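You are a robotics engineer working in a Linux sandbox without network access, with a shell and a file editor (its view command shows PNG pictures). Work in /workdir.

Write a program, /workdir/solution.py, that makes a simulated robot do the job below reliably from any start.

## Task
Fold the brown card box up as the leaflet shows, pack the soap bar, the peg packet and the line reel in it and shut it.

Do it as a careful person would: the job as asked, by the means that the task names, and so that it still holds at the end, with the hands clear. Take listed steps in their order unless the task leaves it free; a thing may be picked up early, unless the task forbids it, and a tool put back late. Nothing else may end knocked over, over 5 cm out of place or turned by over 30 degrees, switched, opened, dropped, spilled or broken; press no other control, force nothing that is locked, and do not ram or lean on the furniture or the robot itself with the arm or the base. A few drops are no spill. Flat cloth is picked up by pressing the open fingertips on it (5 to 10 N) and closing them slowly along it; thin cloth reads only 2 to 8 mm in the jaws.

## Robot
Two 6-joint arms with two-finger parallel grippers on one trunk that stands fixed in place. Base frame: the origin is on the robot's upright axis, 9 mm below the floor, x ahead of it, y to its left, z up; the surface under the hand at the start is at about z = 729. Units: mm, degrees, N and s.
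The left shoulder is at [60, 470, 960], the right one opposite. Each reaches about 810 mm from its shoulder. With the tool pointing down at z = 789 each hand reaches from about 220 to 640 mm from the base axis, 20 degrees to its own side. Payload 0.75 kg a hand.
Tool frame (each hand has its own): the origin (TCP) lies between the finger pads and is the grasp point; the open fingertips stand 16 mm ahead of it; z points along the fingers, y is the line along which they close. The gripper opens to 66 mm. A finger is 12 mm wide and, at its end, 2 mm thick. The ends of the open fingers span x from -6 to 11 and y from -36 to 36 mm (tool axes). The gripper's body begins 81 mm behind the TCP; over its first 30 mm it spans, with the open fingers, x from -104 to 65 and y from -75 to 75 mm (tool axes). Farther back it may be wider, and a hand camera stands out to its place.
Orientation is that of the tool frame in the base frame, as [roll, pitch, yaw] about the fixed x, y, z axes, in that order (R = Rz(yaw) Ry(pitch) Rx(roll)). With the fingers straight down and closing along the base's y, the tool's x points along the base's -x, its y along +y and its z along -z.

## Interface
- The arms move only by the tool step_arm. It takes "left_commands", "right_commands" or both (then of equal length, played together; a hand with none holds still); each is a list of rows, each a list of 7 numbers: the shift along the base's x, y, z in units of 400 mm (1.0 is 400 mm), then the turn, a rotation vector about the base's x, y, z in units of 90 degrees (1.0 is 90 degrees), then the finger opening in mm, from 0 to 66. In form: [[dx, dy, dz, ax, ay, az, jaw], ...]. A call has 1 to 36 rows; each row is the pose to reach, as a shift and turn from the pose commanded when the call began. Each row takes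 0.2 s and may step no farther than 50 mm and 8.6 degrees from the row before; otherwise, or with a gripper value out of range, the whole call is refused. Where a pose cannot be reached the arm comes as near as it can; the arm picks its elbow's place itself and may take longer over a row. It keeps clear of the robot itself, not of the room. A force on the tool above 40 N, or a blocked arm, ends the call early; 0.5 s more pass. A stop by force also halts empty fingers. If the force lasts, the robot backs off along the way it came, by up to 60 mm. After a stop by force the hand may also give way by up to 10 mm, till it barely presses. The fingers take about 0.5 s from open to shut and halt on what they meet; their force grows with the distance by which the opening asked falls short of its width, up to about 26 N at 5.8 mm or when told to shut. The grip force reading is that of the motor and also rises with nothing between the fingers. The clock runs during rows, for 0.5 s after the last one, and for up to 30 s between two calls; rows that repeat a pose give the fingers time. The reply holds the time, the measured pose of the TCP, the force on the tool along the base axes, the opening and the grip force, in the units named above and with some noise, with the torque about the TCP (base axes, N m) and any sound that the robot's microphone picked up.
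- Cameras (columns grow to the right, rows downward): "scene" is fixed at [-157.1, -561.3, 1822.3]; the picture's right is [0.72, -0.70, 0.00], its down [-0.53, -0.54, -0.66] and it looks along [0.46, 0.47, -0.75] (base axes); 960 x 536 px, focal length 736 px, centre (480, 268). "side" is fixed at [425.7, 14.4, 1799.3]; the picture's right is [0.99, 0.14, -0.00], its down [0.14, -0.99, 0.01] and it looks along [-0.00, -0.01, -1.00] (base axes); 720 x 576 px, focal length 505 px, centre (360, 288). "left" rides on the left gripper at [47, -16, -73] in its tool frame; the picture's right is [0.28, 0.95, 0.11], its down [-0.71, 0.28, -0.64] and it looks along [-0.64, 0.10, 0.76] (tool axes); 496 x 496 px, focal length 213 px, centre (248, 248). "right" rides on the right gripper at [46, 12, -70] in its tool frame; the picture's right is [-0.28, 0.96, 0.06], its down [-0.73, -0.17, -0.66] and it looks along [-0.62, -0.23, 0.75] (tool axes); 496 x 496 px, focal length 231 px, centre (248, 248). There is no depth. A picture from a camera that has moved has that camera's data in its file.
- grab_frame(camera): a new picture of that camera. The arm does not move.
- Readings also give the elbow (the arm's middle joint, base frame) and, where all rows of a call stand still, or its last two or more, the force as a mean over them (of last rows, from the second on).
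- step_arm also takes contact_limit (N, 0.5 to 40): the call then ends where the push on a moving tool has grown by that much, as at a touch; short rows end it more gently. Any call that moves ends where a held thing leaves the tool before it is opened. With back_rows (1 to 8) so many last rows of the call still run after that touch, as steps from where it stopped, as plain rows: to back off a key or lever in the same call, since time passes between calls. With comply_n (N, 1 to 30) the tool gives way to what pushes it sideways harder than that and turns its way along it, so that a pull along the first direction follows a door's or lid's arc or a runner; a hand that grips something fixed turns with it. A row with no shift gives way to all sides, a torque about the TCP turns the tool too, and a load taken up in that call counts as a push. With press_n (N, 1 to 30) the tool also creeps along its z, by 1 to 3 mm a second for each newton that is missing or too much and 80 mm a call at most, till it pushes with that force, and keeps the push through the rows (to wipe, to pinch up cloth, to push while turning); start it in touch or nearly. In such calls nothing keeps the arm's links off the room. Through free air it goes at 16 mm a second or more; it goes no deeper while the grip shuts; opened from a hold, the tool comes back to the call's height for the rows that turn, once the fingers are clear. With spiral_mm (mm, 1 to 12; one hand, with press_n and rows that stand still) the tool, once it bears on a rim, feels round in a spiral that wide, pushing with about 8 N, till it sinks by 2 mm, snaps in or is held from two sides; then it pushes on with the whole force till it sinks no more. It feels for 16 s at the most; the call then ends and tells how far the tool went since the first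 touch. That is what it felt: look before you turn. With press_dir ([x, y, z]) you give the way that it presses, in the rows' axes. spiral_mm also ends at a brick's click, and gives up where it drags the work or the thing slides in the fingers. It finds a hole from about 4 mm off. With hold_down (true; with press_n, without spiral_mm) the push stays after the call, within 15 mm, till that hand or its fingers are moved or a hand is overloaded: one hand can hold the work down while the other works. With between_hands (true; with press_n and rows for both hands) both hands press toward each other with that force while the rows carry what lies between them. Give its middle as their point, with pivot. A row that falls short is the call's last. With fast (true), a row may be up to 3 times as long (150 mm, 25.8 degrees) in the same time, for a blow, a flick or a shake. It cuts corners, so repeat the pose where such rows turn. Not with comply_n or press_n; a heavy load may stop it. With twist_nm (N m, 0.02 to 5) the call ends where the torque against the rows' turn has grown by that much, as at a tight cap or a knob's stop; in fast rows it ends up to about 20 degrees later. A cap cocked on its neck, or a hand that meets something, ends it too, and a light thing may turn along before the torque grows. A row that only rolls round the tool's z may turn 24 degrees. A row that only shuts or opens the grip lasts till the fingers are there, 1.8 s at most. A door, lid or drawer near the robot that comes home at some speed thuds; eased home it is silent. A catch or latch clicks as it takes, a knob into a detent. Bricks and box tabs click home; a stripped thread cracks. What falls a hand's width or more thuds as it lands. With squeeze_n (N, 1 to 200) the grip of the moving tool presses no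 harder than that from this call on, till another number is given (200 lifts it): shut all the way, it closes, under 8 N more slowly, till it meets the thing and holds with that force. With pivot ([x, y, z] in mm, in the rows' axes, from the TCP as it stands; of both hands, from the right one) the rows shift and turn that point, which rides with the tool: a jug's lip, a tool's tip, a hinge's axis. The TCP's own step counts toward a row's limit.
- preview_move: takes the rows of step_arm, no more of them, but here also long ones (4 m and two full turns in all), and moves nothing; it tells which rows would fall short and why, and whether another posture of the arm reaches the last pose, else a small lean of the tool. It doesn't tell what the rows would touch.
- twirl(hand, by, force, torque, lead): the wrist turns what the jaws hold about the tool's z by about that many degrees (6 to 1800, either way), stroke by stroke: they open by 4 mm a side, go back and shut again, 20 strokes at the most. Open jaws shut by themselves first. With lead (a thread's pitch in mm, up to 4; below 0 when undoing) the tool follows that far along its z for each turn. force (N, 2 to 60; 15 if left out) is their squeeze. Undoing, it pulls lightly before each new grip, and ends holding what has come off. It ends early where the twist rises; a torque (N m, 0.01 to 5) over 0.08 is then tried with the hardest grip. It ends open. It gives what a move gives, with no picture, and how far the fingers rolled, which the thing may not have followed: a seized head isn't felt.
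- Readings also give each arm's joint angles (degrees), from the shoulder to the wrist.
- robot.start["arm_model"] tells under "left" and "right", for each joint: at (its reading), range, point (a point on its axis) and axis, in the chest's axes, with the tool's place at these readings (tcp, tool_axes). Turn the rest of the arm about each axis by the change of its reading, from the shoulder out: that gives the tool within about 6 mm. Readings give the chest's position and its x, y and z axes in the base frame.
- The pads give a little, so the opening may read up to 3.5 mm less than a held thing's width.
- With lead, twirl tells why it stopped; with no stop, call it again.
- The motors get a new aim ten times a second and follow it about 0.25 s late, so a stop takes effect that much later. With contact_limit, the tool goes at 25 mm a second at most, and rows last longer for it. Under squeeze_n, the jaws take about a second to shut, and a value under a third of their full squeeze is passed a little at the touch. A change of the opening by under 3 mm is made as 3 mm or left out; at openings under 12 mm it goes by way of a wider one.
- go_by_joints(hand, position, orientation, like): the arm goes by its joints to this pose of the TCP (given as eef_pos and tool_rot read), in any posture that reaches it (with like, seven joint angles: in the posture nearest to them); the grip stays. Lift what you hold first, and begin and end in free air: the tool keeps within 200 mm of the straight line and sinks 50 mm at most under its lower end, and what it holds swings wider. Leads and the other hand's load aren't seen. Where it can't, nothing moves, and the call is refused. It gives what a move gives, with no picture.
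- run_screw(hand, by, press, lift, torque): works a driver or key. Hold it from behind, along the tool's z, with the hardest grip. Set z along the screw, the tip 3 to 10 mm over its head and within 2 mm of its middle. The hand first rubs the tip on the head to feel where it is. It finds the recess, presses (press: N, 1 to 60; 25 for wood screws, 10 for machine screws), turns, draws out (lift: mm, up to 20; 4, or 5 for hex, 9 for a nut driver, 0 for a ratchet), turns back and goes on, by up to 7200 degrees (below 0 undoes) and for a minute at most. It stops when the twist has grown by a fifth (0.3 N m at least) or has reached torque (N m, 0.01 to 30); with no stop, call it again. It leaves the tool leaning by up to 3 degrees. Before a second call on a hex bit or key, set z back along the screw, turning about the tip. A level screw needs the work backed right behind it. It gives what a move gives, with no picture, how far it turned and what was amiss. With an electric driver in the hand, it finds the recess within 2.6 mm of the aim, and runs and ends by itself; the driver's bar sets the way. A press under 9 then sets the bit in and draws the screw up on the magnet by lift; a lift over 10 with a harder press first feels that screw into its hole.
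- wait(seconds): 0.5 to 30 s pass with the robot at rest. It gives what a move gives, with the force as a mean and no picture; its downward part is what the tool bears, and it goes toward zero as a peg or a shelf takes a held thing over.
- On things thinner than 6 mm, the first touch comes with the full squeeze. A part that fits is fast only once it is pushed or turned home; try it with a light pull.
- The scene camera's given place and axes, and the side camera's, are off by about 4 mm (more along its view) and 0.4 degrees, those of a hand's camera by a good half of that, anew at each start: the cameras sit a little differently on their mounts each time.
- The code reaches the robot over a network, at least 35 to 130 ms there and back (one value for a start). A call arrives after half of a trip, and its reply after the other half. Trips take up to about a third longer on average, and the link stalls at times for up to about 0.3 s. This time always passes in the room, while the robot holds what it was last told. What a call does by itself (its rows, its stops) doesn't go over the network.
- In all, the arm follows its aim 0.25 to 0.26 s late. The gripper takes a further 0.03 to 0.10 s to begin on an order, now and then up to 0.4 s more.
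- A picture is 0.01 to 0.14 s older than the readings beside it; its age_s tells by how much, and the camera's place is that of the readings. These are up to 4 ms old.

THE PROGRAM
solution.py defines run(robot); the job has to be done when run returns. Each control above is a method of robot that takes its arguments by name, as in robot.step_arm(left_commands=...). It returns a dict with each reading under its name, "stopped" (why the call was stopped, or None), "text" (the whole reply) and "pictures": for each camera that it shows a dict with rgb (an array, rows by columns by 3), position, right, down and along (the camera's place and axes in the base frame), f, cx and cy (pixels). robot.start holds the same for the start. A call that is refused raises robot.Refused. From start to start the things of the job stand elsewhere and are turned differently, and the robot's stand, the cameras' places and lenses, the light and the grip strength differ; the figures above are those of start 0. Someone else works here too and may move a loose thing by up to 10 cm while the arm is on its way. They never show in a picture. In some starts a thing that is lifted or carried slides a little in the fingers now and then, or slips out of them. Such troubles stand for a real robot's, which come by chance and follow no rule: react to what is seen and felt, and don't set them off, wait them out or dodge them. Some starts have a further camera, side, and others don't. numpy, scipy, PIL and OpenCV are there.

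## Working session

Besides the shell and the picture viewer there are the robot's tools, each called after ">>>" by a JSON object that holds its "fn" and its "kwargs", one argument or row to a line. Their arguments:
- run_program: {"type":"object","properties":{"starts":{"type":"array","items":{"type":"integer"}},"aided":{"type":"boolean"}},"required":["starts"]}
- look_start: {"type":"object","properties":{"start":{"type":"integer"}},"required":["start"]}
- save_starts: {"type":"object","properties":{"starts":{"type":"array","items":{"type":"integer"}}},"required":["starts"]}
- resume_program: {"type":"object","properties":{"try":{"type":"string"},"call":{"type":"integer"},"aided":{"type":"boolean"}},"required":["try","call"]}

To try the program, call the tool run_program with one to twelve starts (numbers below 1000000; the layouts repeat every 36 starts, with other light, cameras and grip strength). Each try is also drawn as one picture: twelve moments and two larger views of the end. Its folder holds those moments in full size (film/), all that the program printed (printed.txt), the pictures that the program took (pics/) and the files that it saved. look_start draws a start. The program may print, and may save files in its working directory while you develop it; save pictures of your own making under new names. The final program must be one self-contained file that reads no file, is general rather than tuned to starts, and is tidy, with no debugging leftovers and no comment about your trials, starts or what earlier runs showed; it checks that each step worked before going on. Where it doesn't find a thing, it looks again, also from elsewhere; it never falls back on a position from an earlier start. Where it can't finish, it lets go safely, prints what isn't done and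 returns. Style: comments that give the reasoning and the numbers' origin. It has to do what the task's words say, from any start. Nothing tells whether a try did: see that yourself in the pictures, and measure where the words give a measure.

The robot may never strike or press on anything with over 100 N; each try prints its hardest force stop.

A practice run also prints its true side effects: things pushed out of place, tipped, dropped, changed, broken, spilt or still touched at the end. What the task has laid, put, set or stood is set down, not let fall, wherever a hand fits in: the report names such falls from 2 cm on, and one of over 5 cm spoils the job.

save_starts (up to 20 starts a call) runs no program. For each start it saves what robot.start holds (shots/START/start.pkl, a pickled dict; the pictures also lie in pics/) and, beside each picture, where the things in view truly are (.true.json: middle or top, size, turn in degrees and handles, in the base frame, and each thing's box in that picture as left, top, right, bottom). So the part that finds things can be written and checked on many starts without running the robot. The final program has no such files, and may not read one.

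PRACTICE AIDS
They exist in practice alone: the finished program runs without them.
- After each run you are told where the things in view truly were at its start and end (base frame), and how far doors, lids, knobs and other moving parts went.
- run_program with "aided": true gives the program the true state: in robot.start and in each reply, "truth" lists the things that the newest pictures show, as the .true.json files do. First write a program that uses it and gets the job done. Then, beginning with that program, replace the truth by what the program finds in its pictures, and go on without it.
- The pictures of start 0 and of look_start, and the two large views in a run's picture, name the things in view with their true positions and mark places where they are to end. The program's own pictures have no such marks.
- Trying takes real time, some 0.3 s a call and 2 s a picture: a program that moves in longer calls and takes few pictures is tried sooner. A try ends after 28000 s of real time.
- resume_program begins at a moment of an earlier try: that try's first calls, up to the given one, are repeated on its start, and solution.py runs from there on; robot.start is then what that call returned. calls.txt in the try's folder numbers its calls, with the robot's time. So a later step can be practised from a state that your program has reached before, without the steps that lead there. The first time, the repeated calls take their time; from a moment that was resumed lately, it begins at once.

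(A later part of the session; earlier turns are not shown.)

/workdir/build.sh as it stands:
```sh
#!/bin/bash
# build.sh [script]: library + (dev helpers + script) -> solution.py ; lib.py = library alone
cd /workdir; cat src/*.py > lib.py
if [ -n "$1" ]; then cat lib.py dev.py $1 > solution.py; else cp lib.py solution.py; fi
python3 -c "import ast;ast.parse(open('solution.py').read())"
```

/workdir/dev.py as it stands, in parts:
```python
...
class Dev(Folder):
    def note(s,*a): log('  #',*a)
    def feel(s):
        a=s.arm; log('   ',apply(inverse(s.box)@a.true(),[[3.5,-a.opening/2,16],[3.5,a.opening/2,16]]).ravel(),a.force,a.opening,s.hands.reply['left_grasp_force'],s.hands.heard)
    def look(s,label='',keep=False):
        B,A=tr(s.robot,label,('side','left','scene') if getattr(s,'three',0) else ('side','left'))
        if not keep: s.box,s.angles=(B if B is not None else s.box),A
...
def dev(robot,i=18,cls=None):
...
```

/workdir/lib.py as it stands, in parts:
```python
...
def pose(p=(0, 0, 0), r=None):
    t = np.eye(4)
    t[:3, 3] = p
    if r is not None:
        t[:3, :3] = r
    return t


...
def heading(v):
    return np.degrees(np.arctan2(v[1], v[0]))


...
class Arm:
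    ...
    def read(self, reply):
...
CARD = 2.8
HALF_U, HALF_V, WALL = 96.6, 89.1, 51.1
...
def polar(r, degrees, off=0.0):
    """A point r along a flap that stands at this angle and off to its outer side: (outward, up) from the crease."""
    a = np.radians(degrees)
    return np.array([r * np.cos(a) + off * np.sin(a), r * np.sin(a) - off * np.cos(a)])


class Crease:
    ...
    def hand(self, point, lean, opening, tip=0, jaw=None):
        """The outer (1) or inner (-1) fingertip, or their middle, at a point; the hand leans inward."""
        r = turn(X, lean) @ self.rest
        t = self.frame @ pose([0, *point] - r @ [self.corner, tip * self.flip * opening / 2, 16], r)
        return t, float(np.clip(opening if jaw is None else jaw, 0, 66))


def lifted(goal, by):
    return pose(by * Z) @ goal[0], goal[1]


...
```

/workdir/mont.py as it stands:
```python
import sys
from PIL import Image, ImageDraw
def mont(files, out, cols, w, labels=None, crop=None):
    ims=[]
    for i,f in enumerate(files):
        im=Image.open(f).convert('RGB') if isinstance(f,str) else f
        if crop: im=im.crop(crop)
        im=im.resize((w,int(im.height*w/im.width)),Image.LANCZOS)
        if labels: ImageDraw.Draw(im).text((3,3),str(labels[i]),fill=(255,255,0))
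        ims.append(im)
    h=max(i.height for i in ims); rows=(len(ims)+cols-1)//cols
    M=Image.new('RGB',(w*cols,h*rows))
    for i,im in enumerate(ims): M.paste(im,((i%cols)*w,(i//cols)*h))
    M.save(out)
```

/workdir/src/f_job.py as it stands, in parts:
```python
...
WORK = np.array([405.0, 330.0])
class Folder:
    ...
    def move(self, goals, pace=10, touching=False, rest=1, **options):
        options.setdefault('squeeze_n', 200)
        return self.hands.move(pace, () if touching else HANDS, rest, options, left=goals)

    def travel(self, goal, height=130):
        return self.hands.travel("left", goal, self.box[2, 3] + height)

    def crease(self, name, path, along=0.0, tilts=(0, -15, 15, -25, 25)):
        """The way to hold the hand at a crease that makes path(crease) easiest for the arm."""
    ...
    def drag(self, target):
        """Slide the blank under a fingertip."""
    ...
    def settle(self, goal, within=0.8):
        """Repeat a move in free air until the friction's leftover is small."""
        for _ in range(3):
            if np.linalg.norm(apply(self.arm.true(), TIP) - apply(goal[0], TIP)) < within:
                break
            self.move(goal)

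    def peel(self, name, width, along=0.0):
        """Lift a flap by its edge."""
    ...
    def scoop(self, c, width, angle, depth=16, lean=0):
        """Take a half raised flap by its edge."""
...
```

```bash
cd /workdir && cat src/a_base.py src/b_arm.py
```

```text
import cv2
import numpy as np
from scipy import ndimage
from scipy.spatial.transform import Rotation

HANDS = ("left", "right")
X, Y, Z = np.eye(3)


class Failed(Exception):
    """A step could not be done; the text says which."""


# ---------------------------------------------------------------- poses

def unit(v):
    v = np.asarray(v, float)
    return v / np.linalg.norm(v, axis=-1, keepdims=True)


def rot(v):
    """Rotation matrix of a rotation vector (radians)."""
    a = float(np.sqrt(v[0] ** 2 + v[1] ** 2 + v[2] ** 2))
    if a < 1e-12:
        return np.eye(3)
    x, y, z = v[0] / a, v[1] / a, v[2] / a
    k = np.array([[0, -z, y], [z, 0, -x], [-y, x, 0]])
    return np.eye(3) + np.sin(a) * k + (1 - np.cos(a)) * k @ k


def turn(axis, degrees):
    return rot(np.asarray(axis, float) * np.radians(degrees))


def rotvec(r):
    v = 0.5 * np.array([r[2, 1] - r[1, 2], r[0, 2] - r[2, 0], r[1, 0] - r[0, 1]])
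    sin, cos = np.sqrt(v @ v), (r[0, 0] + r[1, 1] + r[2, 2] - 1) / 2
    if cos < -0.99:
        return Rotation.from_matrix(r[:3, :3]).as_rotvec()
    return v * (np.arctan2(sin, cos) / sin if sin > 1e-12 else 1)


def pose(p=(0, 0, 0), r=None):
    t = np.eye(4)
    t[:3, 3] = p
    if r is not None:
        t[:3, :3] = r
    return t


def inverse(t):
    return pose(-t[:3, :3].T @ t[:3, 3], t[:3, :3].T)


def apply(t, points):
    return np.asarray(points, float) @ t[:3, :3].T + t[:3, 3]


def about(point, axis, degrees):
    """The motion that turns things about a line."""
    r = turn(axis, degrees)
    return pose(point - r @ point, r)


def gap(a, b):
    """Shift and rotation vector that lead from pose a to pose b."""
    return b[:3, 3] - a[:3, 3], rotvec(b[:3, :3] @ a[:3, :3].T)


def blend(a, b, f):
    shift, spin = gap(a, b)
    return pose(a[:3, 3] + f * shift, rot(f * spin) @ a[:3, :3])


def heading(v):
    return np.degrees(np.arctan2(v[1], v[0]))


def wrap(degrees, period=360):
    return (degrees + period / 2) % period - period / 2


# ---------------------------------------------------------------- arms

TIP = np.array([3.5, 0, 16])
JOINTS = [0, 1, 3, 4, 5, 6]     # the third of the seven readings is a dummy
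BAND = np.array([0.15, 0.65, 0.33, 0.15, 0.17, 0.2])
STICK = np.array([0.08, 0.25, 0.2, 0.3, 0.3, 0.3])
SAG = np.array([0.16, 0.16, 0.1, 0.47, 0.56, 1.16])


class Arm:
    def __init__(self, start, hand):
        self.hand = hand
        model = start["arm_model"][hand]
        chest = pose(start["chest position"], np.array(start["chest axes"]).T)
        self.at = np.array(model["at"])[JOINTS]
        self.limits = np.array(model["range"])[JOINTS].T + [[3], [-3]]
        self.points = apply(chest, np.array(model["point"])[JOINTS])
        self.axes = unit(np.array(model["axis"])[JOINTS] @ chest[:3, :3].T)
        u, _, v = np.linalg.svd(np.array(model["tool_axes"]).T)
        self.tool = chest @ pose(model["tcp"], u @ v)
        self.shoulder = self.points[1]
        self.error = np.zeros(N_ERROR)
        self.jaw = 66.0
        self.push = np.zeros(3)
        self.read(start)
        self.lead = 0.18 * SAG * self.loads(self.q)
        self.command = self.order(self.q, self.lead)
        self.aim = self.q.copy()

    def chain(self, q):
        t, axes, points = np.eye(4), [], []
        for axis, point, angle in zip(self.axes, self.points, q - self.at):
            t = t @ about(point, axis, angle)
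            axes.append(t[:3, :3] @ axis)
            points.append(t[:3, :3] @ point + t[:3, 3])
        return t @ self.tool, np.array(axes), np.array(points)

    def solve(self, goal, q):
        q = np.array(q, float)
        for _ in range(40):
            t, axes, points = self.chain(q)
            shift, spin = gap(t, goal)
            miss = np.r_[shift, 200 * spin]
            if miss @ miss < 1e-3:
                break
            jac = np.c_[np.cross(axes, t[:3, 3] - points), 200 * axes].T
            step = np.degrees(np.linalg.solve(jac.T @ jac + 25 * np.eye(6), jac.T @ miss))
            q = np.clip(q + step * min(1, 20 / abs(step).max()), *self.limits)
        return q, np.sqrt(miss @ miss)

    def read(self, reply):
        h = self.hand
        self.reading = pose(reply[h + "_eef_pos"], Rotation.from_euler("xyz", reply[h + "_tool_rot"], degrees=True).as_matrix())
        self.q = np.array(reply[h + "_joint angles"])[JOINTS]
        t, axes, points = self.chain(self.q)
        shift, spin = gap(t, self.reading)
        jac = np.c_[np.cross(axes, t[:3, 3] - points), 60 * axes].T
        self.q += np.degrees(np.linalg.solve(jac.T @ jac + 3600 * np.eye(6), jac.T @ np.r_[shift, 60 * spin]))
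        self.opening = reply[h + "_finger_gap"]
        self.force = np.array(reply.get(h + "_mean force", reply[h + "_force"]))

    def loads(self, q):
        """Gravity's moment about each joint, in N m, for rough link weights."""
        t, axes, points = self.chain(q)
        out = np.zeros(6)
        for place, newtons, joints in ((points[2], 8, 2), (points[4], 5, 3), (apply(t, [-10, 0, -110]), 8, 6)):
            arm = place - points[:joints]
            out[:joints] += newtons * (arm[:, 0] * axes[:joints, 1] - arm[:, 1] * axes[:joints, 0]) / 1000
        return out

    def slack(self, q, error=None):
        error = self.error if error is None else error
        return error[:6] + error[6:12] * self.loads(q)

    def true(self, q=None):
        q = self.q if q is None else q
        return self.chain(q + self.slack(q))[0]

    def joints_for(self, goal, q):
        real, miss = self.solve(goal, q + self.slack(q))
        return real - self.slack(real - self.slack(real)), miss

    def posture(self, goal):
        """Joint angles for a pose, with the wrist bent downward."""
        waist = -heading(goal[:3, 3] - 180 * goal[:3, 2] - self.shoulder)
        q = np.array([waist, 30, 90, 0, 55, 0.0])
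        q[5] = np.clip(np.degrees(gap(self.chain(q)[0], goal)[1] @ self.chain(q)[1][5]), -165, 165)
        return self.joints_for(goal, q)

    def strain(self, goals):
        """How awkward a run of poses is: near the joints' limits, a straight wrist or the deck."""
        q, _ = self.posture(goals[0][0])
        worst = 0
        for goal, _ in goals:
            q, miss = self.joints_for(goal, q)
            hull = apply(goal, HULL)
            room = np.maximum(hull[:, 0] - DECK_X, hull[:, 2] - DECK_Z).min()
            margin = np.minimum(q - self.limits[0], self.limits[1] - q).min()
            worst = max(worst, 100 * (miss > 1) + max(0, 12 - margin) + max(0, 30 - abs(q[4])) + 5 * max(0, 5 - room))
        return worst

    def order(self, q, lead):
        t, axes, points = self.chain(q)
        pushing = np.cross(axes, apply(t, TIP) - points) @ self.push / 1000
        if self.push.any():
            lead = lead * [1, 0, 0.5, 1, 1, 1]
        return self.chain(q + lead + SAG * (1.45 * pushing - self.loads(q)))[0]

    def band(self, q):
        band = BAND.copy()
        band[1] += 0.07 * abs(self.loads(q)[1])
        return band


N_ERROR = 12


class Hands:
    def __init__(self, robot):
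        self.robot = robot
        self.arms = {h: Arm(robot.start, h) for h in HANDS}
        self.left, self.right = self.arms["left"], self.arms["right"]
        self.reply = robot.start

    def route(self, arm, goals, pace):
        """Joint angles and jaw openings, row by row, through a list of (pose, opening)."""
        q, jaw, rows = arm.aim, arm.jaw, []
        here = arm.true(q)
        for goal in goals:
            goal, opening = goal if isinstance(goal, tuple) else (goal, jaw)
            shift, spin = gap(here, goal)
            n = int(max(1, np.ceil(np.linalg.norm(shift) / pace - 0.05), np.ceil(np.degrees(np.linalg.norm(spin)) / min(7, 1.5 + pace / 3))))
            for i in range(1, n + 1):
                q, miss = arm.joints_for(blend(here, goal, i / n), q)
                if miss > 3 and i == n:
                    raise Failed(f"the {arm.hand} arm does not reach {goal[:3, 3].round()} {q.round()}")
                rows.append((q, jaw + (opening - jaw) * i / n))
            here, jaw = goal, opening
        return rows

    def move(self, pace=30, free=HANDS, rest=1, options=None, **goals):
        routes = {h: self.route(self.arms[h], g if isinstance(g, list) else [g], pace) for h, g in goals.items()}
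        return self.play(routes, free, rest, options)

    def travel(self, hand, goal, height):
        """Rise to a height, swing over by the joints and come down on the goal."""
        arm = self.arms[hand]
        here, (there, jaw) = arm.true(arm.aim), goal
        over = [pose(max(0, height - t[2, 3]) * Z) @ t for t in (here, there)]
        rows = self.route(arm, over[:1], 35)
        end, miss = arm.posture(there)
        if miss > 3:
            raise Failed(f"the {hand} arm does not reach {there[:3, 3].round()}")
        down = [end]
        steps = int((over[1][2, 3] - there[2, 3]) / 30) + 1
        for i in range(steps):
            down.append(arm.joints_for(blend(there, over[1], (i + 1) / steps), down[-1])[0])
        first, last = rows[-1][0], down.pop()
        n = int(max(abs(last - first).max() / 7.5, np.linalg.norm(gap(*over)[0]) / 40)) + 1
        rows += [(first + (last - first) * (i + 1) / n, jaw) for i in range(n)] + [(q, jaw) for q in down[::-1]]
        return self.play({hand: rows})

    def play(self, routes, free=HANDS, rest=1, options=None):
        n = max(len(r) for r in routes.values())
        state = {h: (self.arms[h].aim, self.arms[h].lead, self.arms[h].jaw) for h in routes}
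        plan = {h: [] for h in routes}
        for i in range(n):
            new, pause = {}, False
            for h, route in routes.items():
                arm = self.arms[h]
                q0, lead0, _ = state[h]
                q, jaw = route[min(i, len(route) - 1)]
                band = arm.band(q)
                lead = np.clip(lead0 + 20 * (q - q0), -band, band)
                pause |= abs(lead - lead0)[1] > 1.0 and not arm.push.any()
                new[h] = (q, lead, jaw)
            for h in routes:
                q, lead, jaw = new[h]
                if pause:
                    plan[h].append((self.arms[h].order(state[h][0], lead), state[h][2]))
                plan[h].append((self.arms[h].order(q, lead), jaw))
            state = new
        rows = {h: [(self.arms[h].command, self.arms[h].jaw)] for h in routes}
        for step in zip(*plan.values()):
            gaps = [gap(rows[h][-1][0], t) for h, (t, _) in zip(plan, step)]
            parts = int(max(max(np.linalg.norm(s) / 49, np.degrees(np.linalg.norm(w)) / 8.4) for s, w in gaps)) + 1
            for h, (t, jaw) in zip(plan, step):
                last = rows[h][-1][0]
                rows[h] += [(blend(last, t, (k + 1) / parts), jaw) for k in range(parts)]
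        rows = {h: r[1:] + r[-1:] * rest for h, r in rows.items()}
        total = len(next(iter(rows.values())))
        self.heard = ""
        last = 0
        while last < total:
            first, last = last, last + 1
            while last < min(total, first + 36) and all(np.linalg.norm(gap(self.arms[h].command, rows[h][last][0])[1]) < 2.8 for h in rows):
                last += 1
            call = dict(options or {})
            for h in rows:
                arm, part = self.arms[h], rows[h][first:last]
                call[h + "_commands"] = [[*map(float, np.r_[gap(arm.command, t)[0] / 400, gap(arm.command, t)[1] / (np.pi / 2)]), float(jaw)] for t, jaw in part]
                arm.command, arm.jaw = part[-1]
            self.reply = self.robot.step_arm(**call)
            self.heard += " ".join(l for l in self.reply["text"].splitlines() if "click" in l or "sound" in l or "thud" in l)
            if "short" in self.reply["text"] or self.reply["stopped"]:
                print("MOVE", self.reply["t"], self.reply["stopped"], [l for l in self.reply["text"].splitlines() if "short" in l])
            if self.reply["stopped"]:
                break
        for h, arm in self.arms.items():
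            arm.read(self.reply)
            if h in routes:
                arm.aim, arm.lead = state[h][:2]
                if self.reply["stopped"]:
                    arm.aim, arm.lead = arm.q.copy(), np.zeros(6)
                elif h in free:
                    band = arm.band(arm.q) + STICK
                    arm.lead = np.clip(arm.aim + arm.lead - arm.q, -band, band)
                    arm.aim = arm.q.copy()
                arm.command = arm.order(arm.aim, arm.lead)
        return self.reply["stopped"]
```

```bash
cd /workdir && cat src/c_model.py src/e_fold.py
```

```text
# ---------------------------------------------------------------- the blank

CARD = 2.8
HALF_U, HALF_V, WALL = 96.6, 89.1, 51.1
EAR_V = 85.7


def mirrored(half):
    return half + [(-u, v) for u, v in half[::-1]]


def die_cut():
    """name: (parent, point of the crease, its axis, outline), in the flat blank's frame."""
    cut = {
        "base": (None, (0, 0), X, mirrored([(96.6, -89.1), (96.6, 89.1)])),
        "front": ("base", (0, -89.1), -X, mirrored([(98, -140.2), (98, -96), (96.6, -89.1)])),
        "top": ("front", (0, -140.2), -X, mirrored([(93.5, -147), (93.5, -140.2)])),
        "inner": ("top", (0, -147), -X, mirrored([(36, -196.7), (38, -200), (70, -200), (72, -196.7), (91, -196.7), (93.5, -147)])),
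        "back": ("base", (0, 89.1), X, mirrored([(96.6, 89.1), (96.6, 140.2)])),
        "lid": ("back", (0, 140.2), X, mirrored([(92.1, 140.2), (92.1, 308.6)])),
        "flap": ("lid", (0, 308.6), X, mirrored([(87.5, 308.6), (75.4, 351)])),
    }
    for s in (-1, 1):
        cut["side", s] = ("base", (s * 96.6, 0), -s * Y, [(s * u, v) for u, v in [(96.6, -85.7), (147.7, -85.7), (147.7, 85.7), (96.6, 85.7)]])
        cut["wing", s] = ("lid", (s * 92.1, 224), -s * Y, [(s * u, v) for u, v in [(92.1, 146), (103, 149), (113, 156.5), (122, 167), (135, 193), (135, 284.8), (92.1, 301.5)]])
        for e in (-1, 1):
            cut["ear", s, e] = (("side", s), (s * 122, e * 85.7), e * X, [(s * u, e * v) for u, v in [(99.7, 85.7), (146, 85.7), (146, 125.5), (136, 145 - 0.7 * e), (99.7, 145 - 0.7 * e)]])
    return cut


CUT = die_cut()
PANELS = list(CUT)
SLOTS = [[(s * 36, -85.0), (s * 72, -85.0), (s * 72, -79.8), (s * 36, -79.8)] for s in (-1, 1)]


def inside(outline, points):
    """Which of the points (n by 2) lie in a polygon."""
    a = np.asarray(outline, float)
    b = np.roll(a, -1, 0)
    u, v = points[:, :1], points[:, 1:2]
    cross = (a[:, 1] > v) != (b[:, 1] > v)
    at = a[:, 0] + (v - a[:, 1]) * (b[:, 0] - a[:, 0]) / (b[:, 1] - a[:, 1] + 1e-12)
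    return (cross & (u < at)).sum(1) % 2 == 1


def edge_samples(spacing=7):
    """Points on the cut edges and creases: panel number, place, outward normal, is it a crease."""
    rows = []
    for k, name in enumerate(PANELS):
        _, point, axis, outline = CUT[name]
        for ring in [outline] + (SLOTS if name == "base" else []):
            ring, hole = np.array(ring, float), ring is not outline
            for a, b in zip(ring, np.roll(ring, -1, 0)):
                n = int(np.linalg.norm(b - a) / spacing)
                if n == 0:
                    continue
                places = a + (b - a) * ((np.arange(n) + 0.5) / n)[:, None]
                out = unit([b[1] - a[1], a[0] - b[0]])
                if inside(ring, places[:1] + 0.1 * out)[0] != hole:
                    out = -out
                for p in places:
                    beyond = [other for other in PANELS if other != name and inside(CUT[other][3], (p + 0.3 * out)[None])[0]]
                    if not beyond or beyond[0] == CUT[name][0]:
                        rows.append((k, *p, 0, *out, 0, bool(beyond)))
    rows = np.array(rows)
    return rows[:, 0].astype(int), rows[:, 1:4], rows[:, 4:7], rows[:, 7] > 0


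EDGE_PANEL, EDGE_PLACE, EDGE_OUT, EDGE_CREASE = edge_samples()


def frames(angles):
    """Pose of each panel in the box's frame, for crease angles given by name."""
    out = {None: np.eye(4)}
    for name, (parent, point, axis, _) in CUT.items():
        angle = angles.get(name, 0)
        out[name] = out[parent] @ about(np.array([*point, 0.0]), axis, angle) if angle else out[parent]
    return out


# ---------------------------------------------------------------- pictures

class View:
    def __init__(self, picture):
        self.rgb = np.ascontiguousarray(picture["rgb"])
        u, _, v = np.linalg.svd(np.array([picture["right"], picture["down"], picture["along"]], float).T)
        self.given = pose(picture["position"], u @ v)
        self.place = self.given.copy()
        self.f, self.centre = picture["f"], np.array([picture["cx"], picture["cy"]]) - 0.5
        r, g, b = cv2.split(np.log(self.rgb.astype(np.float32) + 12))
        self.tones = cv2.merge([(r + g + b) / 3, r - g, (r + g) / 2 - b])
        light = cv2.GaussianBlur(self.rgb[..., 0], (0, 0), 1)
        dark = (light < 0.36 * np.percentile(light, 85)).astype(np.uint8)
        self.dark = cv2.dilate(cv2.morphologyEx(dark, cv2.MORPH_OPEN, np.ones((7, 7), np.uint8)), np.ones((7, 7), np.uint8))

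    def project(self, points, place=None):
        p = apply(inverse(self.place if place is None else place), points)
        return self.centre + self.f * p[..., :2] / np.maximum(p[..., 2:], 5)

    def cast(self, pixels, z):
        """Where the pixels' rays meet the level plane at height z."""
        pixels = np.asarray(pixels, float)
        rays = np.concatenate([(pixels - self.centre) / self.f, np.ones_like(pixels[..., :1])], -1) @ self.place[:3, :3].T
        return self.place[:3, 3] + rays * (z - self.place[2, 3]) / np.minimum(rays[..., 2:], -1e-3)


def sample(image, pixels, outside=0):
    flat = pixels.reshape(len(pixels), -1, 2).astype(np.float32)
    got = cv2.remap(image, flat[..., 0], flat[..., 1], cv2.INTER_LINEAR, borderMode=cv2.BORDER_CONSTANT, borderValue=outside)
    return got.reshape(pixels.shape[:-1] + image.shape[2:])


def hidden(points, eye, panels, own=None):
    """Which points a panel hides from the eye."""
    out = np.zeros(len(points), bool)
    for k, name in enumerate(PANELS):
        back = inverse(panels[k])
        e, p = apply(back, eye), apply(back, points)
        test = np.flatnonzero((p[:, 2] * np.sign(e[2]) < -0.5) & (own != k))
        hit = p[test] + (e - p[test]) * (p[test, 2] / (p[test, 2] - e[2]))[:, None]
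        out[test] |= inside(CUT[name][3], hit)
    return out


def panel_poses(box, angles):
    f = frames(angles)
    return np.array([box @ f[name] for name in PANELS])


class Edges:
    """The box's edges that a view should show, and how well the picture backs each at each sideways offset."""

    def __init__(self, view, place, panels, reach, skip=()):
        eye = place[:3, 3]
        t = panels[EDGE_PANEL]
        mid = np.einsum("nij,nj->ni", t[:, :3, :3], EDGE_PLACE) + t[:, :3, 3]
        out, up = np.einsum("nij,nj->ni", t[:, :3, :3], EDGE_OUT), t[:, :3, 2]
        sight = unit(eye - mid)
        face = np.sign((sight * up).sum(1))
        pixel = view.project(mid, place)
        along = view.project(mid + np.cross(up, out), place) - pixel
        scale = np.linalg.norm(along, axis=1) + 1e-9
        along /= scale[:, None]
        normal = along[:, ::-1] * [1, -1]
        across = ((view.project(mid + out, place) - pixel) * normal).sum(1)
        thick = abs(((view.project(mid + up, place) - pixel) * normal).sum(1)) * CARD
        parent = panels[[PANELS.index(CUT[n][0] or n) for n in PANELS]][EDGE_PANEL][:, :3, 2]
        bent = EDGE_CREASE & ((parent * up).sum(1) < 0.94)
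        rim = ~EDGE_CREASE & ((sight * out).sum(1) > 0) & (thick > 0.35)
        lift = np.where(rim, 0, face * CARD / 2)
        self.local = EDGE_PLACE + lift[:, None] * Z
        pixel = view.project(mid + up * lift[:, None], place)
        size = view.rgb.shape[1::-1]
        keep = (apply(inverse(place), mid)[:, 2] > 25) & (pixel > 3).all(1) & (pixel < np.subtract(size, 4)).all(1)
        keep &= ~np.isin(EDGE_PANEL, [PANELS.index(n) for n in skip])
        keep &= ~EDGE_CREASE | bent | ((abs(across) > 0.3) & (face > 0))
        keep[keep] = ~hidden((mid + 2 * sight)[keep], eye, panels, EDGE_PANEL[keep])
        keep &= sample(view.dark, pixel[None], 1)[0] == 0
        self.index = np.flatnonzero(keep)
        self.view, self.reach = view, reach
        self.local, self.panel, self.pixel, self.normal = self.local[keep], EDGE_PANEL[keep], pixel[keep], normal[keep]
        self.weight = np.clip(scale[keep] * 7 / 6, 0.3, 1)
        self.offsets = np.arange(-reach, reach + 1.0)
        if not keep.any():
            self.score = np.zeros((0, len(self.offsets)))
            return
        rim, bent, crease = rim[keep], bent[keep], EDGE_CREASE[keep]
        span = np.arange(-reach - 9, reach + 10.0)
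        run = np.linspace(-1, 1, 7) * np.clip(3.5 * scale[keep], 3, 7)[:, None]
        grid = self.pixel[:, None, None] + span[:, None, None] * self.normal[:, None, None] + run[:, None, :, None] * along[keep][:, None, None]
        profile = sample(view.tones, grid).mean(2)
        blind = ndimage.maximum_filter1d(sample(view.dark, grid, 1).max(2), 5, 1) > 0
        slope = ndimage.gaussian_filter1d(profile, 1.2, 1, order=1)
        step = np.sqrt(((slope / [0.016, 0.0045, 0.008]) ** 2).sum(2))
        width = np.where(crease, 1.7 * abs(across[keep]), 0.5 * thick[keep])
        ridge = np.zeros_like(step)
        sigmas = np.array([1.0, 1.5, 2.2, 3.2])
        nearest = abs(np.log(width[:, None] / sigmas + 1e-9)).argmin(1)
        for k, sigma in enumerate(sigmas):
            line = profile[nearest == k, :, 0]
            smooth = ndimage.gaussian_filter1d(line, 0.7 * sigma, 1)
            d = int(round(2.2 * sigma))
            left, right = np.roll(smooth, d, 1) - smooth, np.roll(smooth, -d, 1) - smooth
            ridge[nearest == k] = np.maximum(0, np.minimum((left + right) / 2, 2 * np.minimum(left, right)))
        raw = np.where((crease & ~bent)[:, None], ridge / 0.022, np.where(rim[:, None], np.maximum(ridge / 0.04, np.minimum(0.6 * step, 1.5 + 0.02 * step)), step))
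        raw = ndimage.gaussian_filter1d(raw, 0.6, 1)
        score = raw ** 2 / (raw ** 2 + 3) * (raw / (ndimage.maximum_filter1d(raw, 7, 1) + 1e-6)) ** 4
        self.score = np.where(blind, 0.1, score)[:, 9:-9]

    def shift(self, place, panels):
        t = panels[self.panel]
        points = np.einsum("nij,nj->ni", t[:, :3, :3], self.local) + t[:, :3, 3]
        return ((self.view.project(points, place) - self.pixel) * self.normal).sum(1)


def align(views, scene, spread, skip=(), search=True, x=None):
    """Fit numbers x (prior: zero, give or take spread) so that the edges of scene(x) lie on those in the views.

    scene(x) gives the cameras' poses and the panels' poses.
    """
    spread = np.asarray(spread, float)
    n = len(spread)
    x = np.zeros(n) if x is None else np.asarray(x) / spread
    rng = np.random.default_rng(0)
    for reach in (36, 10, 6) if search else (10, 6):
        places, panels = scene(x * spread)
        edges = [Edges(v, p, panels, reach, skip) for v, p in zip(views, places)]
        columns = []
        for k in range(n):
            places, panels = scene((x + 0.01 * np.eye(n)[k]) * spread)
            columns.append(np.concatenate([e.shift(p, panels) for e, p in zip(edges, places)]) / 0.01)
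        jac = np.array(columns).T
        score, weight = np.concatenate([e.score for e in edges]), np.concatenate([e.weight for e in edges])
        if len(score) < 10:
            return x * spread, np.diag(spread ** 2), 0.0
        offsets, rows = edges[0].offsets, np.arange(len(score))
        d = np.zeros(n)
        if reach > 10:
            crowd = rng.normal(size=(600, n))
            crowd[0] = 0
            for blur in (6, 6, 4, 4, 2.5, 2.5, 1.5, 1.5):
                soft = ndimage.gaussian_filter1d(score, blur, 1, mode="nearest") * blur ** 0.5
                soft = (soft - soft.mean(1, keepdims=True)) * weight[:, None]
                soft[:, [0, -1]] = 0
                at = np.clip(np.rint(crowd @ jac.T).astype(int) + reach, 0, 2 * reach)
                merit = soft[rows, at].sum(1) - 0.25 * ((x + crowd) ** 2).sum(1)
                best = crowd[np.argsort(-merit)[:30]]
                shape = np.linalg.cholesky(np.linalg.inv(n * jac.T @ jac / len(jac) / blur ** 2 + 4 * np.eye(n)))
                crowd = np.r_[best, np.repeat(best, 15, 0) + rng.normal(size=(450, n)) @ shape.T]
            d = best[0]
        for sigma in {36: (3, 2.5, 2, 2), 10: (3, 2.5, 2, 2, 1.5, 1.5), 6: (1.5, 1.5, 1.2, 1.2, 1.2, 1.2)}[reach]:
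            near = score * np.exp(-0.5 * ((offsets - (jac @ d)[:, None]) / sigma) ** 2)
            total = near.sum(1)
            trust = 0.5 * weight * total ** 2 / (total ** 2 + 0.3) / sigma ** 2
            info = jac.T @ (jac * trust[:, None]) + np.eye(n)
            d = np.linalg.solve(info, jac.T @ (trust * (near @ offsets) / (total + 1e-9)) - x)
        x = x + d
    support = (weight * np.minimum(total, 1)).sum() / (weight.sum() + 5)
    return x * spread, np.linalg.inv(info) * np.outer(spread, spread), support


def nudge(t, x, centre=None):
    """Pose t shifted by x[:3] (mm) and turned by x[3:6] (degrees, base axes) about a centre."""
    centre = t[:3, 3] if centre is None else centre
    r = rot(np.radians(x[3:6]))
    return pose(centre + x[:3] - r @ centre, r) @ t


# ---------------------------------------------------------------- hand poses at a crease

DECK_X, DECK_Z = 178, 842
HULL = np.array([[x, y, z] for x in (-15, 15) for y in (-75, 75) for z in (-75, -100)]
                + [[-115, y, z] for y in (-30, 30) for z in (-93, -145)] + [[67, y, -73] for y in (-25, 25)]
                + [[x, y, -170] for x in (-35, 35) for y in (-35, 35)], float)


def polar(r, degrees, off=0.0):
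    """A point r along a flap that stands at this angle and off to its outer side: (outward, up) from the crease."""
    a = np.radians(degrees)
    return np.array([r * np.cos(a) + off * np.sin(a), r * np.sin(a) - off * np.cos(a)])


class Crease:
    """Hand poses in the plane across a crease."""

    def __init__(self, box, angles, name, along=0.0, tilt=0.0, flip=1):
        parent, point, axis, _ = CUT[name]
        out = np.cross(Z, axis)
        self.frame = box @ frames(angles)[parent] @ pose(np.array([*point, 0]) + along * abs(axis), np.array([axis, out, Z]).T)
        self.rest = turn(Y, tilt) @ np.diag([-flip, flip, -1.0])
        self.flip = flip
        self.corner = 3.7 - 4.7 * np.clip(self.rest[2, 0] * 20, -1, 1)

    def hand(self, point, lean, opening, tip=0, jaw=None):
        """The outer (1) or inner (-1) fingertip, or their middle, at a point; the hand leans inward."""
        r = turn(X, lean) @ self.rest
        t = self.frame @ pose([0, *point] - r @ [self.corner, tip * self.flip * opening / 2, 16], r)
        return t, float(np.clip(opening if jaw is None else jaw, 0, 66))


def lifted(goal, by):
    return pose(by * Z) @ goal[0], goal[1]
```

```bash
cd /workdir && cat src/f_job.py dev.py x/f1.py fake.py last.py
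```

```text
# ---------------------------------------------------------------- the job

WORK = np.array([405.0, 330.0])


class Folder:
    def __init__(self, robot):
        self.robot = robot
        self.hands = Hands(robot)
        self.arm = self.hands.left
        self.box, self.angles = None, {}

    def move(self, goals, pace=10, touching=False, rest=1, **options):
        options.setdefault('squeeze_n', 200)
        return self.hands.move(pace, () if touching else HANDS, rest, options, left=goals)

    def travel(self, goal, height=130):
        return self.hands.travel("left", goal, self.box[2, 3] + height)

    def crease(self, name, path, along=0.0, tilts=(0, -15, 15, -25, 25)):
        """The way to hold the hand at a crease that makes path(crease) easiest for the arm."""
        best = None
        for tilt in tilts:
            for flip in (1, -1):
                c = Crease(self.box, self.angles, name, along, tilt, flip)
                goals = path(c)
                cost = self.arm.strain(goals) + abs(tilt) / 5 + abs(self.arm.posture(goals[0][0])[0] - self.arm.q).max() / 200
                if best is None or cost < best[0]:
                    best = cost, c, tilt, flip
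        self.note("crease", name, round(best[0], 1), best[2:])
        return best[1]

    def drag(self, target):
        """Slide the blank under a fingertip."""
        for _ in range(6):
            shift = np.r_[target - self.box[:2, 3], 0]
            if np.linalg.norm(shift) < 12:
                return
            at = apply(self.box, [0, 0, 17])
            down = (pose(at, turn(Z, heading(at - self.arm.shoulder)) @ np.diag([-1.0, 1, -1])), 0)
            self.travel(lifted(down, 8), 60)
            self.move(down, 4, True)
            self.arm.push = -12 * Z
            self.move([down, (pose(shift) @ down[0], 0)], 15, True)
            self.feel()
            self.arm.push = 0 * Z
            self.move((pose(shift + 30 * Z) @ down[0], 0), 15)
            self.look("dragged")

    def settle(self, goal, within=0.8):
        """Repeat a move in free air until the friction's leftover is small."""
        for _ in range(3):
            if np.linalg.norm(apply(self.arm.true(), TIP) - apply(goal[0], TIP)) < within:
                break
            self.move(goal)

    def peel(self, name, width, along=0.0):
        """Lift a flap by its edge."""
        begin = max(0, self.angles.get(name, 0))
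        inset = 11
        reach = lambda angle: polar(width, angle, CARD / 2) - [-inset, 1.2]
        high = max(0, reach(begin)[1])
        top = 25 if high < 2 else 45
        pin = np.array([-inset + 3, 0.8])

        def arc(c):
            goals = []
            for angle in begin + top * (1 + inset / width) * np.array([0, 0.04, 0.1, 0.2, 0.3, 0.4, 0.5, 0.6, 0.7, 0.8, 0.9, 1]):
                span = np.sqrt(reach(angle) @ reach(angle) - high ** 2)
                lean = heading(reach(angle)) - heading([span, high])
                goals.append(c.hand(pin, lean, span - 0.08 * high - 1, -1, span - 0.08 * high - 5.5))
            return goals, lean

        c = self.crease(name, lambda c: arc(c)[0], along)
        goals, lean = arc(c)
        down = c.hand([-inset - 1, 0.8], -2.1 if high == 0 else 0, min(66, reach(begin)[0] + 5), -1)
        self.travel(lifted(down, 5), 40 + high)
        self.settle(lifted(down, 4))
        self.move(down, 4, True, 0)
        self.arm.push = -22 * Z
        self.move([down, down], 4, True, 0)
        self.feel()
        self.move([(down[0], goals[0][1])], 4, True, 1)
        self.feel()
        for part in (goals[1:4], goals[4:8], goals[8:]):
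            self.move(part, 15, True, 0)
            self.feel()
            self.look("peeled", keep=True)
        self.arm.push = 0 * Z
        self.move([c.hand(pin + [0, 3], lean, goals[-1][1] + 12, -1), c.hand(pin + [0, 3], lean, 66, -1), c.hand(pin + [0, 25], lean / 2, 66, -1)], 15)
        self.look("free")

    def scoop(self, c, width, angle, depth=16, lean=0):
        """Take a half raised flap by its edge."""
        goals = []
        for a in np.linspace(angle, 90 + lean, 9):
            slant = np.radians(a - lean)
            opening = depth / np.tan(slant) + CARD / np.sin(slant)
            goals.append(c.hand(polar(width, a, CARD / 2) - polar(depth, 90 + lean), lean, opening, 1, opening - 8))
        wide = c.hand(polar(width, angle) - polar(depth, 90 + lean) + [8, 0], lean, min(66, goals[0][1] + 24), 1)
        self.travel(lifted(wide, 10), 50)
        self.move([wide], 6)
        for part in (goals[:1], goals[1:3], goals[3:]):
            self.move(part, 6, True, 1, squeeze_n=9)
            self.feel()
            self.look("scooped", keep=True)

    def lift(self, name, width, along=0.0):
        for _ in range(5):
            if width * np.sin(np.radians(self.angles.get(name, 0))) > 21:
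                return
            self.peel(name, width, along)
        raise Failed("not raised")

    def side(self, s):
        name = ("side", s)
        self.lift(name, WALL)
        held = lambda c, a, jaw=0: c.hand(polar(WALL - 16, a), a - 90, 0, 0, jaw)
        c = self.crease(name, lambda c: [held(c, a) for a in range(90, 140, 9)])
        self.scoop(c, WALL, self.angles[name])
        self.move([held(c, a) for a in np.linspace(90, 136, 8)], 15, True)
        self.look("over", keep=True)
        self.move([held(c, a) for a in np.linspace(136, 90, 8)] + [c.hand([10, 35], 0, 45)] * 2 + [c.hand([10, 70], 0, 45)], 15)
        self.look("side")

    def ear(self, s, e, top=150):
        name = ("ear", s, e)

        def held(flip, side, angle, jaw=0, out=0, lean=0):
            r = turn(-s * Y, lean) @ np.array([np.cross(flip * Z, -s * X), flip * Z, -s * X]).T
            return self.box @ frames({("side", s): side, name: angle})[name] @ pose([s * (146 - 15 + out), e * (EAR_V + 32), 0] - r @ TIP, r), jaw

        now, stands = self.angles.get(name, 0), self.angles["side", s]
        costs = {(f, side): self.arm.strain([held(f, side, a) for a in np.linspace(now, top, 8)]) + abs(side - stands) / 3 for f in (1, -1) for side in (80, 90, 100)}
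        flip, side = min(costs, key=costs.get)
        self.note(name, flip, side, min(costs.values()))
        self.travel(held(flip, stands, now, 40, 30, side - stands))
        self.move([held(flip, stands, now, 40, 0, side - stands)], 10)
        self.move([held(flip, side, now, 8)] + [held(flip, side, now)] * 2 + [held(flip, side, a) for a in np.linspace(now, top, 22)], 20, True)
        self.look("over", keep=True)
        rest = 0.6 * top - 7
        self.move([held(flip, side, a) for a in np.linspace(top, rest, 10)] + [held(flip, side, rest, 20)] * 2 + [held(flip, side, rest, 20, 45)], 20)
        self.look("ear")


import pickle
np.set_printoptions(precision=1,suppress=True,linewidth=200)
def log(*a):
    with open('log.txt','a') as f: print(*a,file=f)
DOWN=np.diag([-1.,1,-1])
def draw(view,panels,place=None,s=2,col=(0,255,255),img=None):
    place=view.place if place is None else place
    im=cv2.resize(view.rgb,None,fx=s,fy=s,interpolation=cv2.INTER_CUBIC) if img is None else img
    e=Edges(view,place,panels,2)
    for p,sc in zip(e.pixel,e.score): cv2.circle(im,tuple(int(round(a)) for a in (p+.5)*s-.5),1,col if sc[1:4].max()>.3 else (255,0,0),-1)
    return im
OFFS={18:{'left':[-0.09,0.0,-0.1,0.5,0.29,2.3],'right':[0.09,0.15,-0.38,-0.18,0.47,-1.19]}}
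NAMES={'front wall':'front','wall top':'top','inner wall':'inner','back wall':'back','lid':'lid','lid flap':'flap','left side':('side',-1),'right side':('side',1),'left lid wing':('wing',-1),'right lid wing':('wing',1),
 'left front ear':('ear',-1,-1),'right front ear':('ear',1,-1),'left back ear':('ear',-1,1),'right back ear':('ear',1,1)}
def short(n): return n if isinstance(n,str) else n[0][0]+''.join('+' if k>0 else '-' for k in n[1:])
MID={'base':(0,0),'front':(0,-114.8),'top':(0,-143.6),'inner':(0,-172),'back':(0,114.7),'lid':(0,224.4)}
for s_ in (-1,1):
    MID['side',s_]=(122.1*s_,0); MID['ear',s_,-1]=(122.1*s_,-115.1); MID['ear',s_,1]=(122.1*s_,114.2)
def true_state(truth,A):
    C={}
    for t in truth:
        n=t['name'].replace('brown card box ','')
        if n in NAMES: A[NAMES[n]]=t['now']; C[NAMES[n]]=t['centre']
        if n=='brown card box': C['base']=t['centre']
    F=frames(A); ks=[k for k in C if k in MID and (CUT[k][0] in C or k=='base')]
    if len(ks)<3: return None,C
    p=np.array([apply(F[k],[*MID[k],0]) for k in ks]); q=np.array([C[k] for k in ks])
    r=Rotation.align_vectors(q-q.mean(0),p-p.mean(0))[0].as_matrix()
    if r[2,2]>np.cos(np.radians(.8)): r=turn(Z,heading(r[:,0]))
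    return pose(q.mean(0)-r@p.mean(0),r),C
def tr(robot,label,cams=('side','scene'),A={}):
    T=[]
    for c in cams:
        r=robot.grab_frame(camera=c); T+=r['truth']
        from PIL import Image
        tr.n=getattr(tr,'n',0)+1; Image.fromarray(r['pictures'][c]['rgb']).save(f't{tr.n:03d}_{c}_{label}.png')
    B,C=true_state(T,A)
    log(getattr(robot,'n','')-len(cams),label,None if B is None else f'{B[:3,3]} yaw {heading(B[:3,0]):.1f} tilt {np.degrees(np.arccos(min(1,B[2,2]))):.0f}',' '.join(f'{short(n)}={A[n]:.1f}'+'?'*(n not in C) for n in PANELS if n in A and abs(A[n])>.6))
    return B,dict(A)
def hand(p,toward,across,at=(3.5,0,16)):
    z=unit(toward); y=unit(np.asarray(across,float)-z*(z@across)); R=np.array([np.cross(y,z),y,z]).T
    return pose(np.asarray(p,float)-R@at,R)
class Dev(Folder):
    def note(s,*a): log('  #',*a)
    def feel(s):
        a=s.arm; log('   ',apply(inverse(s.box)@a.true(),[[3.5,-a.opening/2,16],[3.5,a.opening/2,16]]).ravel(),a.force,a.opening,s.hands.reply['left_grasp_force'],s.hands.heard)
    def look(s,label='',keep=False):
        B,A=tr(s.robot,label,('side','left','scene') if getattr(s,'three',0) else ('side','left'))
        if not keep: s.box,s.angles=(B if B is not None else s.box),A
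class Tap:
    """robot wrapper: saves the program's state before each call, keyed by the last motion's time, for resume_program"""
    def __init__(s,robot): s.r=robot; s.start=robot.start; s.Refused=robot.Refused; s.J=None; s.last=None; s.n=0
    def save(s):
        if s.J is None or s.last is None or type(s.r).__name__=='Fake': return
        st=({h:dict(a.__dict__) for h,a in s.J.hands.arms.items()},{k:v for k,v in s.J.__dict__.items() if k not in ('robot','hands','arm','eyes') and not callable(v)},s.n,
            {k:v for k,v in s.J.eyes.__dict__.items() if k not in ('robot','hands')} if hasattr(s.J,'eyes') else {})
        pickle.dump(st,open(key(s.last),'wb'))
    def __getattr__(s,n):
        def f(**k):
            s.n+=1; r=getattr(s.r,n)(**k)
            if 'left_eef_pos' in r: s.last=r
            return r
        return f
def key(r): return '/workdir/state/'+'_'.join(f'{a:.0f}' for a in [r['t'],*np.array(r['left_eef_pos'])/5])+'.pkl'
def dev(robot,i=18,cls=None):
    import glob
    robot=Tap(robot); J=(cls or Dev)(robot); robot.J=J
    if i in OFFS:
        for h in HANDS: J.hands.arms[h].error[:6]=OFFS[i][h]
    if robot.start['t']>1:
        me=np.array([robot.start['t'],*np.array(robot.start['left_eef_pos'])/5])
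        f=min(glob.glob('/workdir/state/*'),key=lambda f:abs(np.array(f[15:-4].split('_'),float)-me)@[.2,1,1,1])
        arms,job,robot.n,eyes=pickle.load(open(f,'rb')); log('resumed',f[15:-4],me)
        for h in HANDS: J.hands.arms[h].__dict__.update(arms[h])
        J.__dict__.update(job)
        if eyes: J.eyes.__dict__.update(eyes)
    play=J.hands.play
    def play2(*a,**k): r=play(*a,**k); robot.save(); return r
    J.hands.play=play2
    J.fake=type(robot.r).__name__=='Fake'
    return J
def run(robot):
    J=dev(robot); J.look('begin')
    if J.fake:
        J.box=pose([*WORK,720]); J.look=lambda l,keep=False:J.angles.update({('side',s):{'free':27}.get(l,75) for s in (1,-1)})
    J.drag(WORK)
    for s in (-1,1): J.side(s)
    for e in (1,-1):
        for s in (1,-1): J.ear(s,e)
# kinematic stand-in: python3 fake.py START [START..]  (checks reach/syntax only)
import sys,os,runpy,pickle,json,glob,numpy as np,traceback
sys.path.insert(0,'/workdir'); import lib
from scipy.spatial.transform import Rotation
class Fake:
    class Refused(Exception): pass
    def __init__(s,i):
        s.start=pickle.load(open(f'/workdir/shots/{i}/start.pkl','rb')); T={}
        for f in sorted(glob.glob(f'/workdir/shots/{i}/pics/*.true.json'))[::-1]:
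            for t in json.load(open(f))['things']: T[t['name']]=t
        s.start['truth']=list(T.values()); s.r=dict(s.start); s.a={h:lib.Arm(s.start,h) for h in lib.HANDS}; s.n=0
    def step_arm(s,**k):
        s.r=dict(s.r); s.n+=1
        for h,a in s.a.items():
            rows=k.get(h+'_commands')
            if not rows: continue
            assert len(rows)<=36
            d=np.diff(np.array([[0]*7]+rows),axis=0)
            assert np.linalg.norm(d[:,:3],axis=1).max()*400<=50 and np.linalg.norm(d[:,3:6],axis=1).max()*90<=14
            c=a.command
            for r in rows:
                a.command=lib.pose(c[:3,3]+400*np.array(r[:3]),lib.rot(np.array(r[3:6])*np.pi/2)@c[:3,:3])
                q,m=a.solve(a.command,a.q); q=q+lib.SAG*a.loads(q); b=a.band(q); a.q=np.clip(a.q,q-b,q+b)
            T=a.chain(a.q)[0]
            s.r.update({h+'_eef_pos':T[:3,3],h+'_tool_rot':Rotation.from_matrix(T[:3,:3]).as_euler('xyz',degrees=True),h+'_joint angles':np.insert(a.q,2,0),h+'_finger_gap':r[6]})
        s.r['t']+=.2*len(k.get('left_commands') or k['right_commands'])+.6
        return s.r
    def wait(s,**k): return s.r
    def preview_move(s,**k): return {"text":""}
    def grab_frame(s,camera): return {'pictures':{camera:s.start['pictures'][camera]},'truth':s.start['truth']}
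os.makedirs('/tmp/fk',exist_ok=True); os.chdir('/tmp/fk')
for i in sys.argv[1:]:
    open('log.txt','w'); r=Fake(i)
    try: runpy.run_path('/workdir/solution.py')['run'](r); print(i,'ok',r.n,round(r.r['t']))
    except Exception: print(i,traceback.format_exc()[-700:])
# last.py pattern cols width [crop] : log + montage of the newest run's tNNN pictures
import sys,glob,os
from mont import *
d=max(glob.glob('/workdir/runs/*'),key=os.path.basename)
if os.path.exists(d+'/log.txt'): print(open(d+'/log.txt').read()[-9000:])
if len(sys.argv)>1:
    f=sorted(sum([glob.glob(d+'/t*'+p+'*.png') for p in sys.argv[1].split(',')],[]))
    mont(f,'/workdir/v/a.png',int(sys.argv[2]),int(sys.argv[3]),[os.path.basename(x)[5:-4] for x in f],eval(sys.argv[4]) if len(sys.argv)>4 else None)
```

```bash
cd /workdir && python3 - <<'E'
import re
s=open('src/f_job.py').read()
a=s.index('    def peel('); b=s.index('    def scoop(')
s=s[:a]+'''    def peel(self, name, width, along=0.0, top=42):
        """Lift a flap by its edge."""
        begin = max(0, self.angles.get(name, 0))
        inset = min(14, 62 - polar(width, begin)[0])
        reach = lambda angle, inset: polar(width, angle, CARD / 2) - [-inset, 1.2]
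        high = max(0, reach(begin, inset)[1])

        def arc(c):
            goals, jaw = [], 99
            for f in (0, 0, 0.08, 0.23, 0.38, 0.54, 0.69, 0.85, 1):
                pin = inset - 4 * f
                line = reach(begin + f * top * (1 + pin / width), pin)
                span = np.sqrt(line @ line - high ** 2)
                lean = heading(line) - heading([span, high])
                span -= 0.08 * high
                jaw = span - 5 if span - 5 < jaw - 3 else jaw - 3 if span - 4 < jaw else jaw
                goals.append(c.hand([-pin, 0.8], lean, span - 0.5, -1, jaw))
            return goals, lean

        c = self.crease(name, lambda c: arc(c)[0], along)
        goals, lean = arc(c)
        down = c.hand([-inset, 0.8], -2.1 if high == 0 else 0, min(66, reach(begin, inset)[0] + 5), -1)
        self.travel(lifted(down, 5), 40 + high)
        self.settle(lifted(down, 4))
        self.move(down, 4, True, 0)
        self.arm.push = -22 * Z
        self.move([down, down], 4, True, 0)
        self.feel()
        self.note([round(g[1], 1) for g in goals])
        self.move(goals, 20, True, 0)
        self.feel()
        self.look("peeled", keep=True)
        self.arm.push = 0 * Z
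        pin = np.array([4 - inset, 1])
        self.move([c.hand(pin + [0, 3], lean, goals[-1][1] + 12, -1), c.hand(pin + [0, 3], lean, 66, -1), c.hand(pin + [0, 25], lean / 2, 66, -1)], 15)
        self.look("free")

'''+s[b:]
open('src/f_job.py','w').write(s)
E
cat > x/f1.py <<'E'
def run(robot):
    J=dev(robot); J.look('begin')
    if J.fake:
        J.box=pose([*WORK,720]); J.look=lambda l,keep=False:J.angles.update({('side',s):{'free':27}.get(l,75) for s in (1,-1)})
    J.drag(WORK)
    for n,w,al in ((('side',-1),WALL,0),(('side',1),WALL,0),(('wing',-1),42.9,15),(('wing',1),42.9,15),('flap',42.4,0),('inner',49.7,0)):
        J.peel(n,w,al)
E
./build.sh x/f1.py && python3 fake.py 18 && grep '#' /tmp/fk/log.txt
```

```text
18 ok 37 72
  # crease ('side', -1) 3.4 (-15, -1)
  # [57.1, 57.1, 57.1, 54.1, 54.1, 54.1, 51.1, 51.1, 51.1]
  # crease ('side', 1) 3.2 (15, 1)
  # [53.5, 53.5, 53.5, 50.5, 47.5, 47.5, 44.5, 44.5, 41.5]
  # crease ('wing', -1) 4.4 (15, 1)
  # [52.0, 52.0, 52.0, 49.0, 49.0, 49.0, 46.0, 46.0, 43.0]
  # crease ('wing', 1) 5.2 (-25, -1)
  # [52.0, 52.0, 52.0, 49.0, 49.0, 49.0, 46.0, 46.0, 43.0]
  # crease flap 0.3 (0, 1)
  # [51.5, 51.5, 51.5, 48.5, 48.5, 48.5, 45.5, 45.5, 42.5]
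  # crease inner 0.3 (0, -1)
  # [57.1, 57.1, 57.1, 54.1, 54.1, 54.1, 51.1, 51.1, 48.1]
```

>>> {"fn": "resume_program", "kwargs": {
  "try": "027_start18",
  "call": 12,
  "aided": true
}}

```text
start 18: the program ran to its end; ended at 114 s after 73 calls; force stops 2, the hardest at 40 N; side effects: none; picture: runs/029_start18/film.png
truly, at the start (base frame, mm): brown card box middle [392.0, 46.0, 720.0], turned -4.0 degrees; soap bar middle [319.0, -212.0, 734.0], turned 91.0 degrees; brown card box inside top [392.0, 48.0, 721.0], turned -4.0 degrees; peg packet middle [422.0, -238.0, 734.0], turned -42.0 degrees; line reel middle [489.0, -291.0, 734.0], turned 123.0 degrees; small white tray middle [406.0, -248.0, 725.0], turned -103.0 degrees; brown card box inner wall middle [381.0, -126.0, 720.0], turned to -0.0 degrees (shut 90.0, open 0.0); brown card box left side middle [270.0, 54.0, 720.0], turned to 0.0 degrees (shut 90.0, open 0.0); brown card box wall top middle [382.0, -97.0, 720.0], turned to -0.0 degrees (shut 90.0, open 0.0); brown card box back wall middle [399.0, 161.0, 720.0], turned to -0.0 degrees (shut 90.0, open 0.0); brown card box left back ear middle [278.0, 168.0, 720.0], turned to 0.0 degrees (shut 90.0, open 0.0); brown card box front wall middle [384.0, -69.0, 720.0], turned to -0.0 degrees (shut 90.0, open 0.0); brown card box left front ear middle [263.0, -61.0, 720.0], turned to -0.0 degrees (shut 90.0, open 0.0); brown card box right side middle [514.0, 38.0, 720.0], turned to 0.0 degrees (shut 90.0, open 0.0); brown card box right front ear middle [506.0, -77.0, 720.0], turned to -0.0 degrees (shut 90.0, open 0.0); brown card box right back ear middle [521.0, 152.0, 720.0], turned to 0.0 degrees (shut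 90.0, open 0.0)
truly, at the end (base frame, mm): brown card box middle [412.0, 343.0, 720.0], turned -9.0 degrees; soap bar middle [319.0, -212.0, 734.0], turned 91.0 degrees; brown card box inside top [412.0, 345.0, 721.0], turned -9.0 degrees; peg packet middle [422.0, -238.0, 734.0], turned -42.0 degrees; line reel middle [489.0, -291.0, 734.0], turned 123.0 degrees; brown card box inner wall middle [386.0, 173.0, 720.0], turned to 0.5 degrees (shut 90.0, open 0.0); brown card box wall top middle [390.0, 201.0, 720.0], turned to 0.4 degrees (shut 90.0, open 0.0); brown card box front wall middle [395.0, 230.0, 720.0], turned to -0.0 degrees (shut 90.0, open 0.0); brown card box right front ear middle [515.0, 212.0, 720.0], turned to -0.0 degrees (shut 90.0, open 0.0); brown card box left front ear middle [275.0, 248.0, 728.0], turned to 0.0 degrees (shut 90.0, open 0.0); brown card box right side middle [532.0, 325.0, 720.0], turned to 1.4 degrees (shut 90.0, open 0.0); brown card box left side middle [292.0, 361.0, 728.0], turned to 19.4 degrees (shut 90.0, open 0.0); small white tray middle [406.0, -248.0, 725.0], turned -103.0 degrees; brown card box back wall middle [429.0, 457.0, 720.0], turned to 0.0 degrees (shut 90.0, open 0.0); brown card box right back ear middle [549.0, 438.0, 720.0], turned to 0.1 degrees (shut 90.0, open 0.0); brown card box left back ear middle [309.0, 474.0, 728.0], turned to 0.0 degrees (shut 90.0, open 0.0)
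truly, parts that move: brown card box inner wall turns from 90 (shut) to 0 (open) degrees: -0 at the start, -0 to 0.5 on the way, 0.5 at the end; brown card box left side turns from 90 (shut) to 0 (open) degrees: 0 at the start, 0 to 46.8 on the way, 19.4 at the end; brown card box wall top turns from 90 (shut) to 0 (open) degrees: -0 at the start, -0 to 0.4 on the way, 0.4 at the end; brown card box back wall turns from 90 (shut) to 0 (open) degrees: -0 at the start, -0 to 0.1 on the way, 0 at the end; brown card box left back ear turns from 90 (shut) to 0 (open) degrees: 0 at the start, 0 to 0.1 on the way, 0 at the end; brown card box front wall turns from 90 (shut) to 0 (open) degrees: -0 at the start, -0 to 0.2 on the way, -0 at the end; brown card box left front ear turns from 90 (shut) to 0 (open) degrees: -0 at the start, -0 to 0.1 on the way, 0 at the end; brown card box right side turns from 90 (shut) to 0 (open) degrees: 0 at the start, 0 to 1.4 on the way, 1.4 at the end
MOVE 47.7 stopped in row 7 (left hand): the force on the tool passed its limit at 40 N (the readings are from after the stop); the commanded pose is now the measured one []
MOVE 95.0 stopped in row 7 (left hand): the force on the tool passed its limit at 40 N (the readings are from after the stop); the commanded pose is now the measured one []
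```

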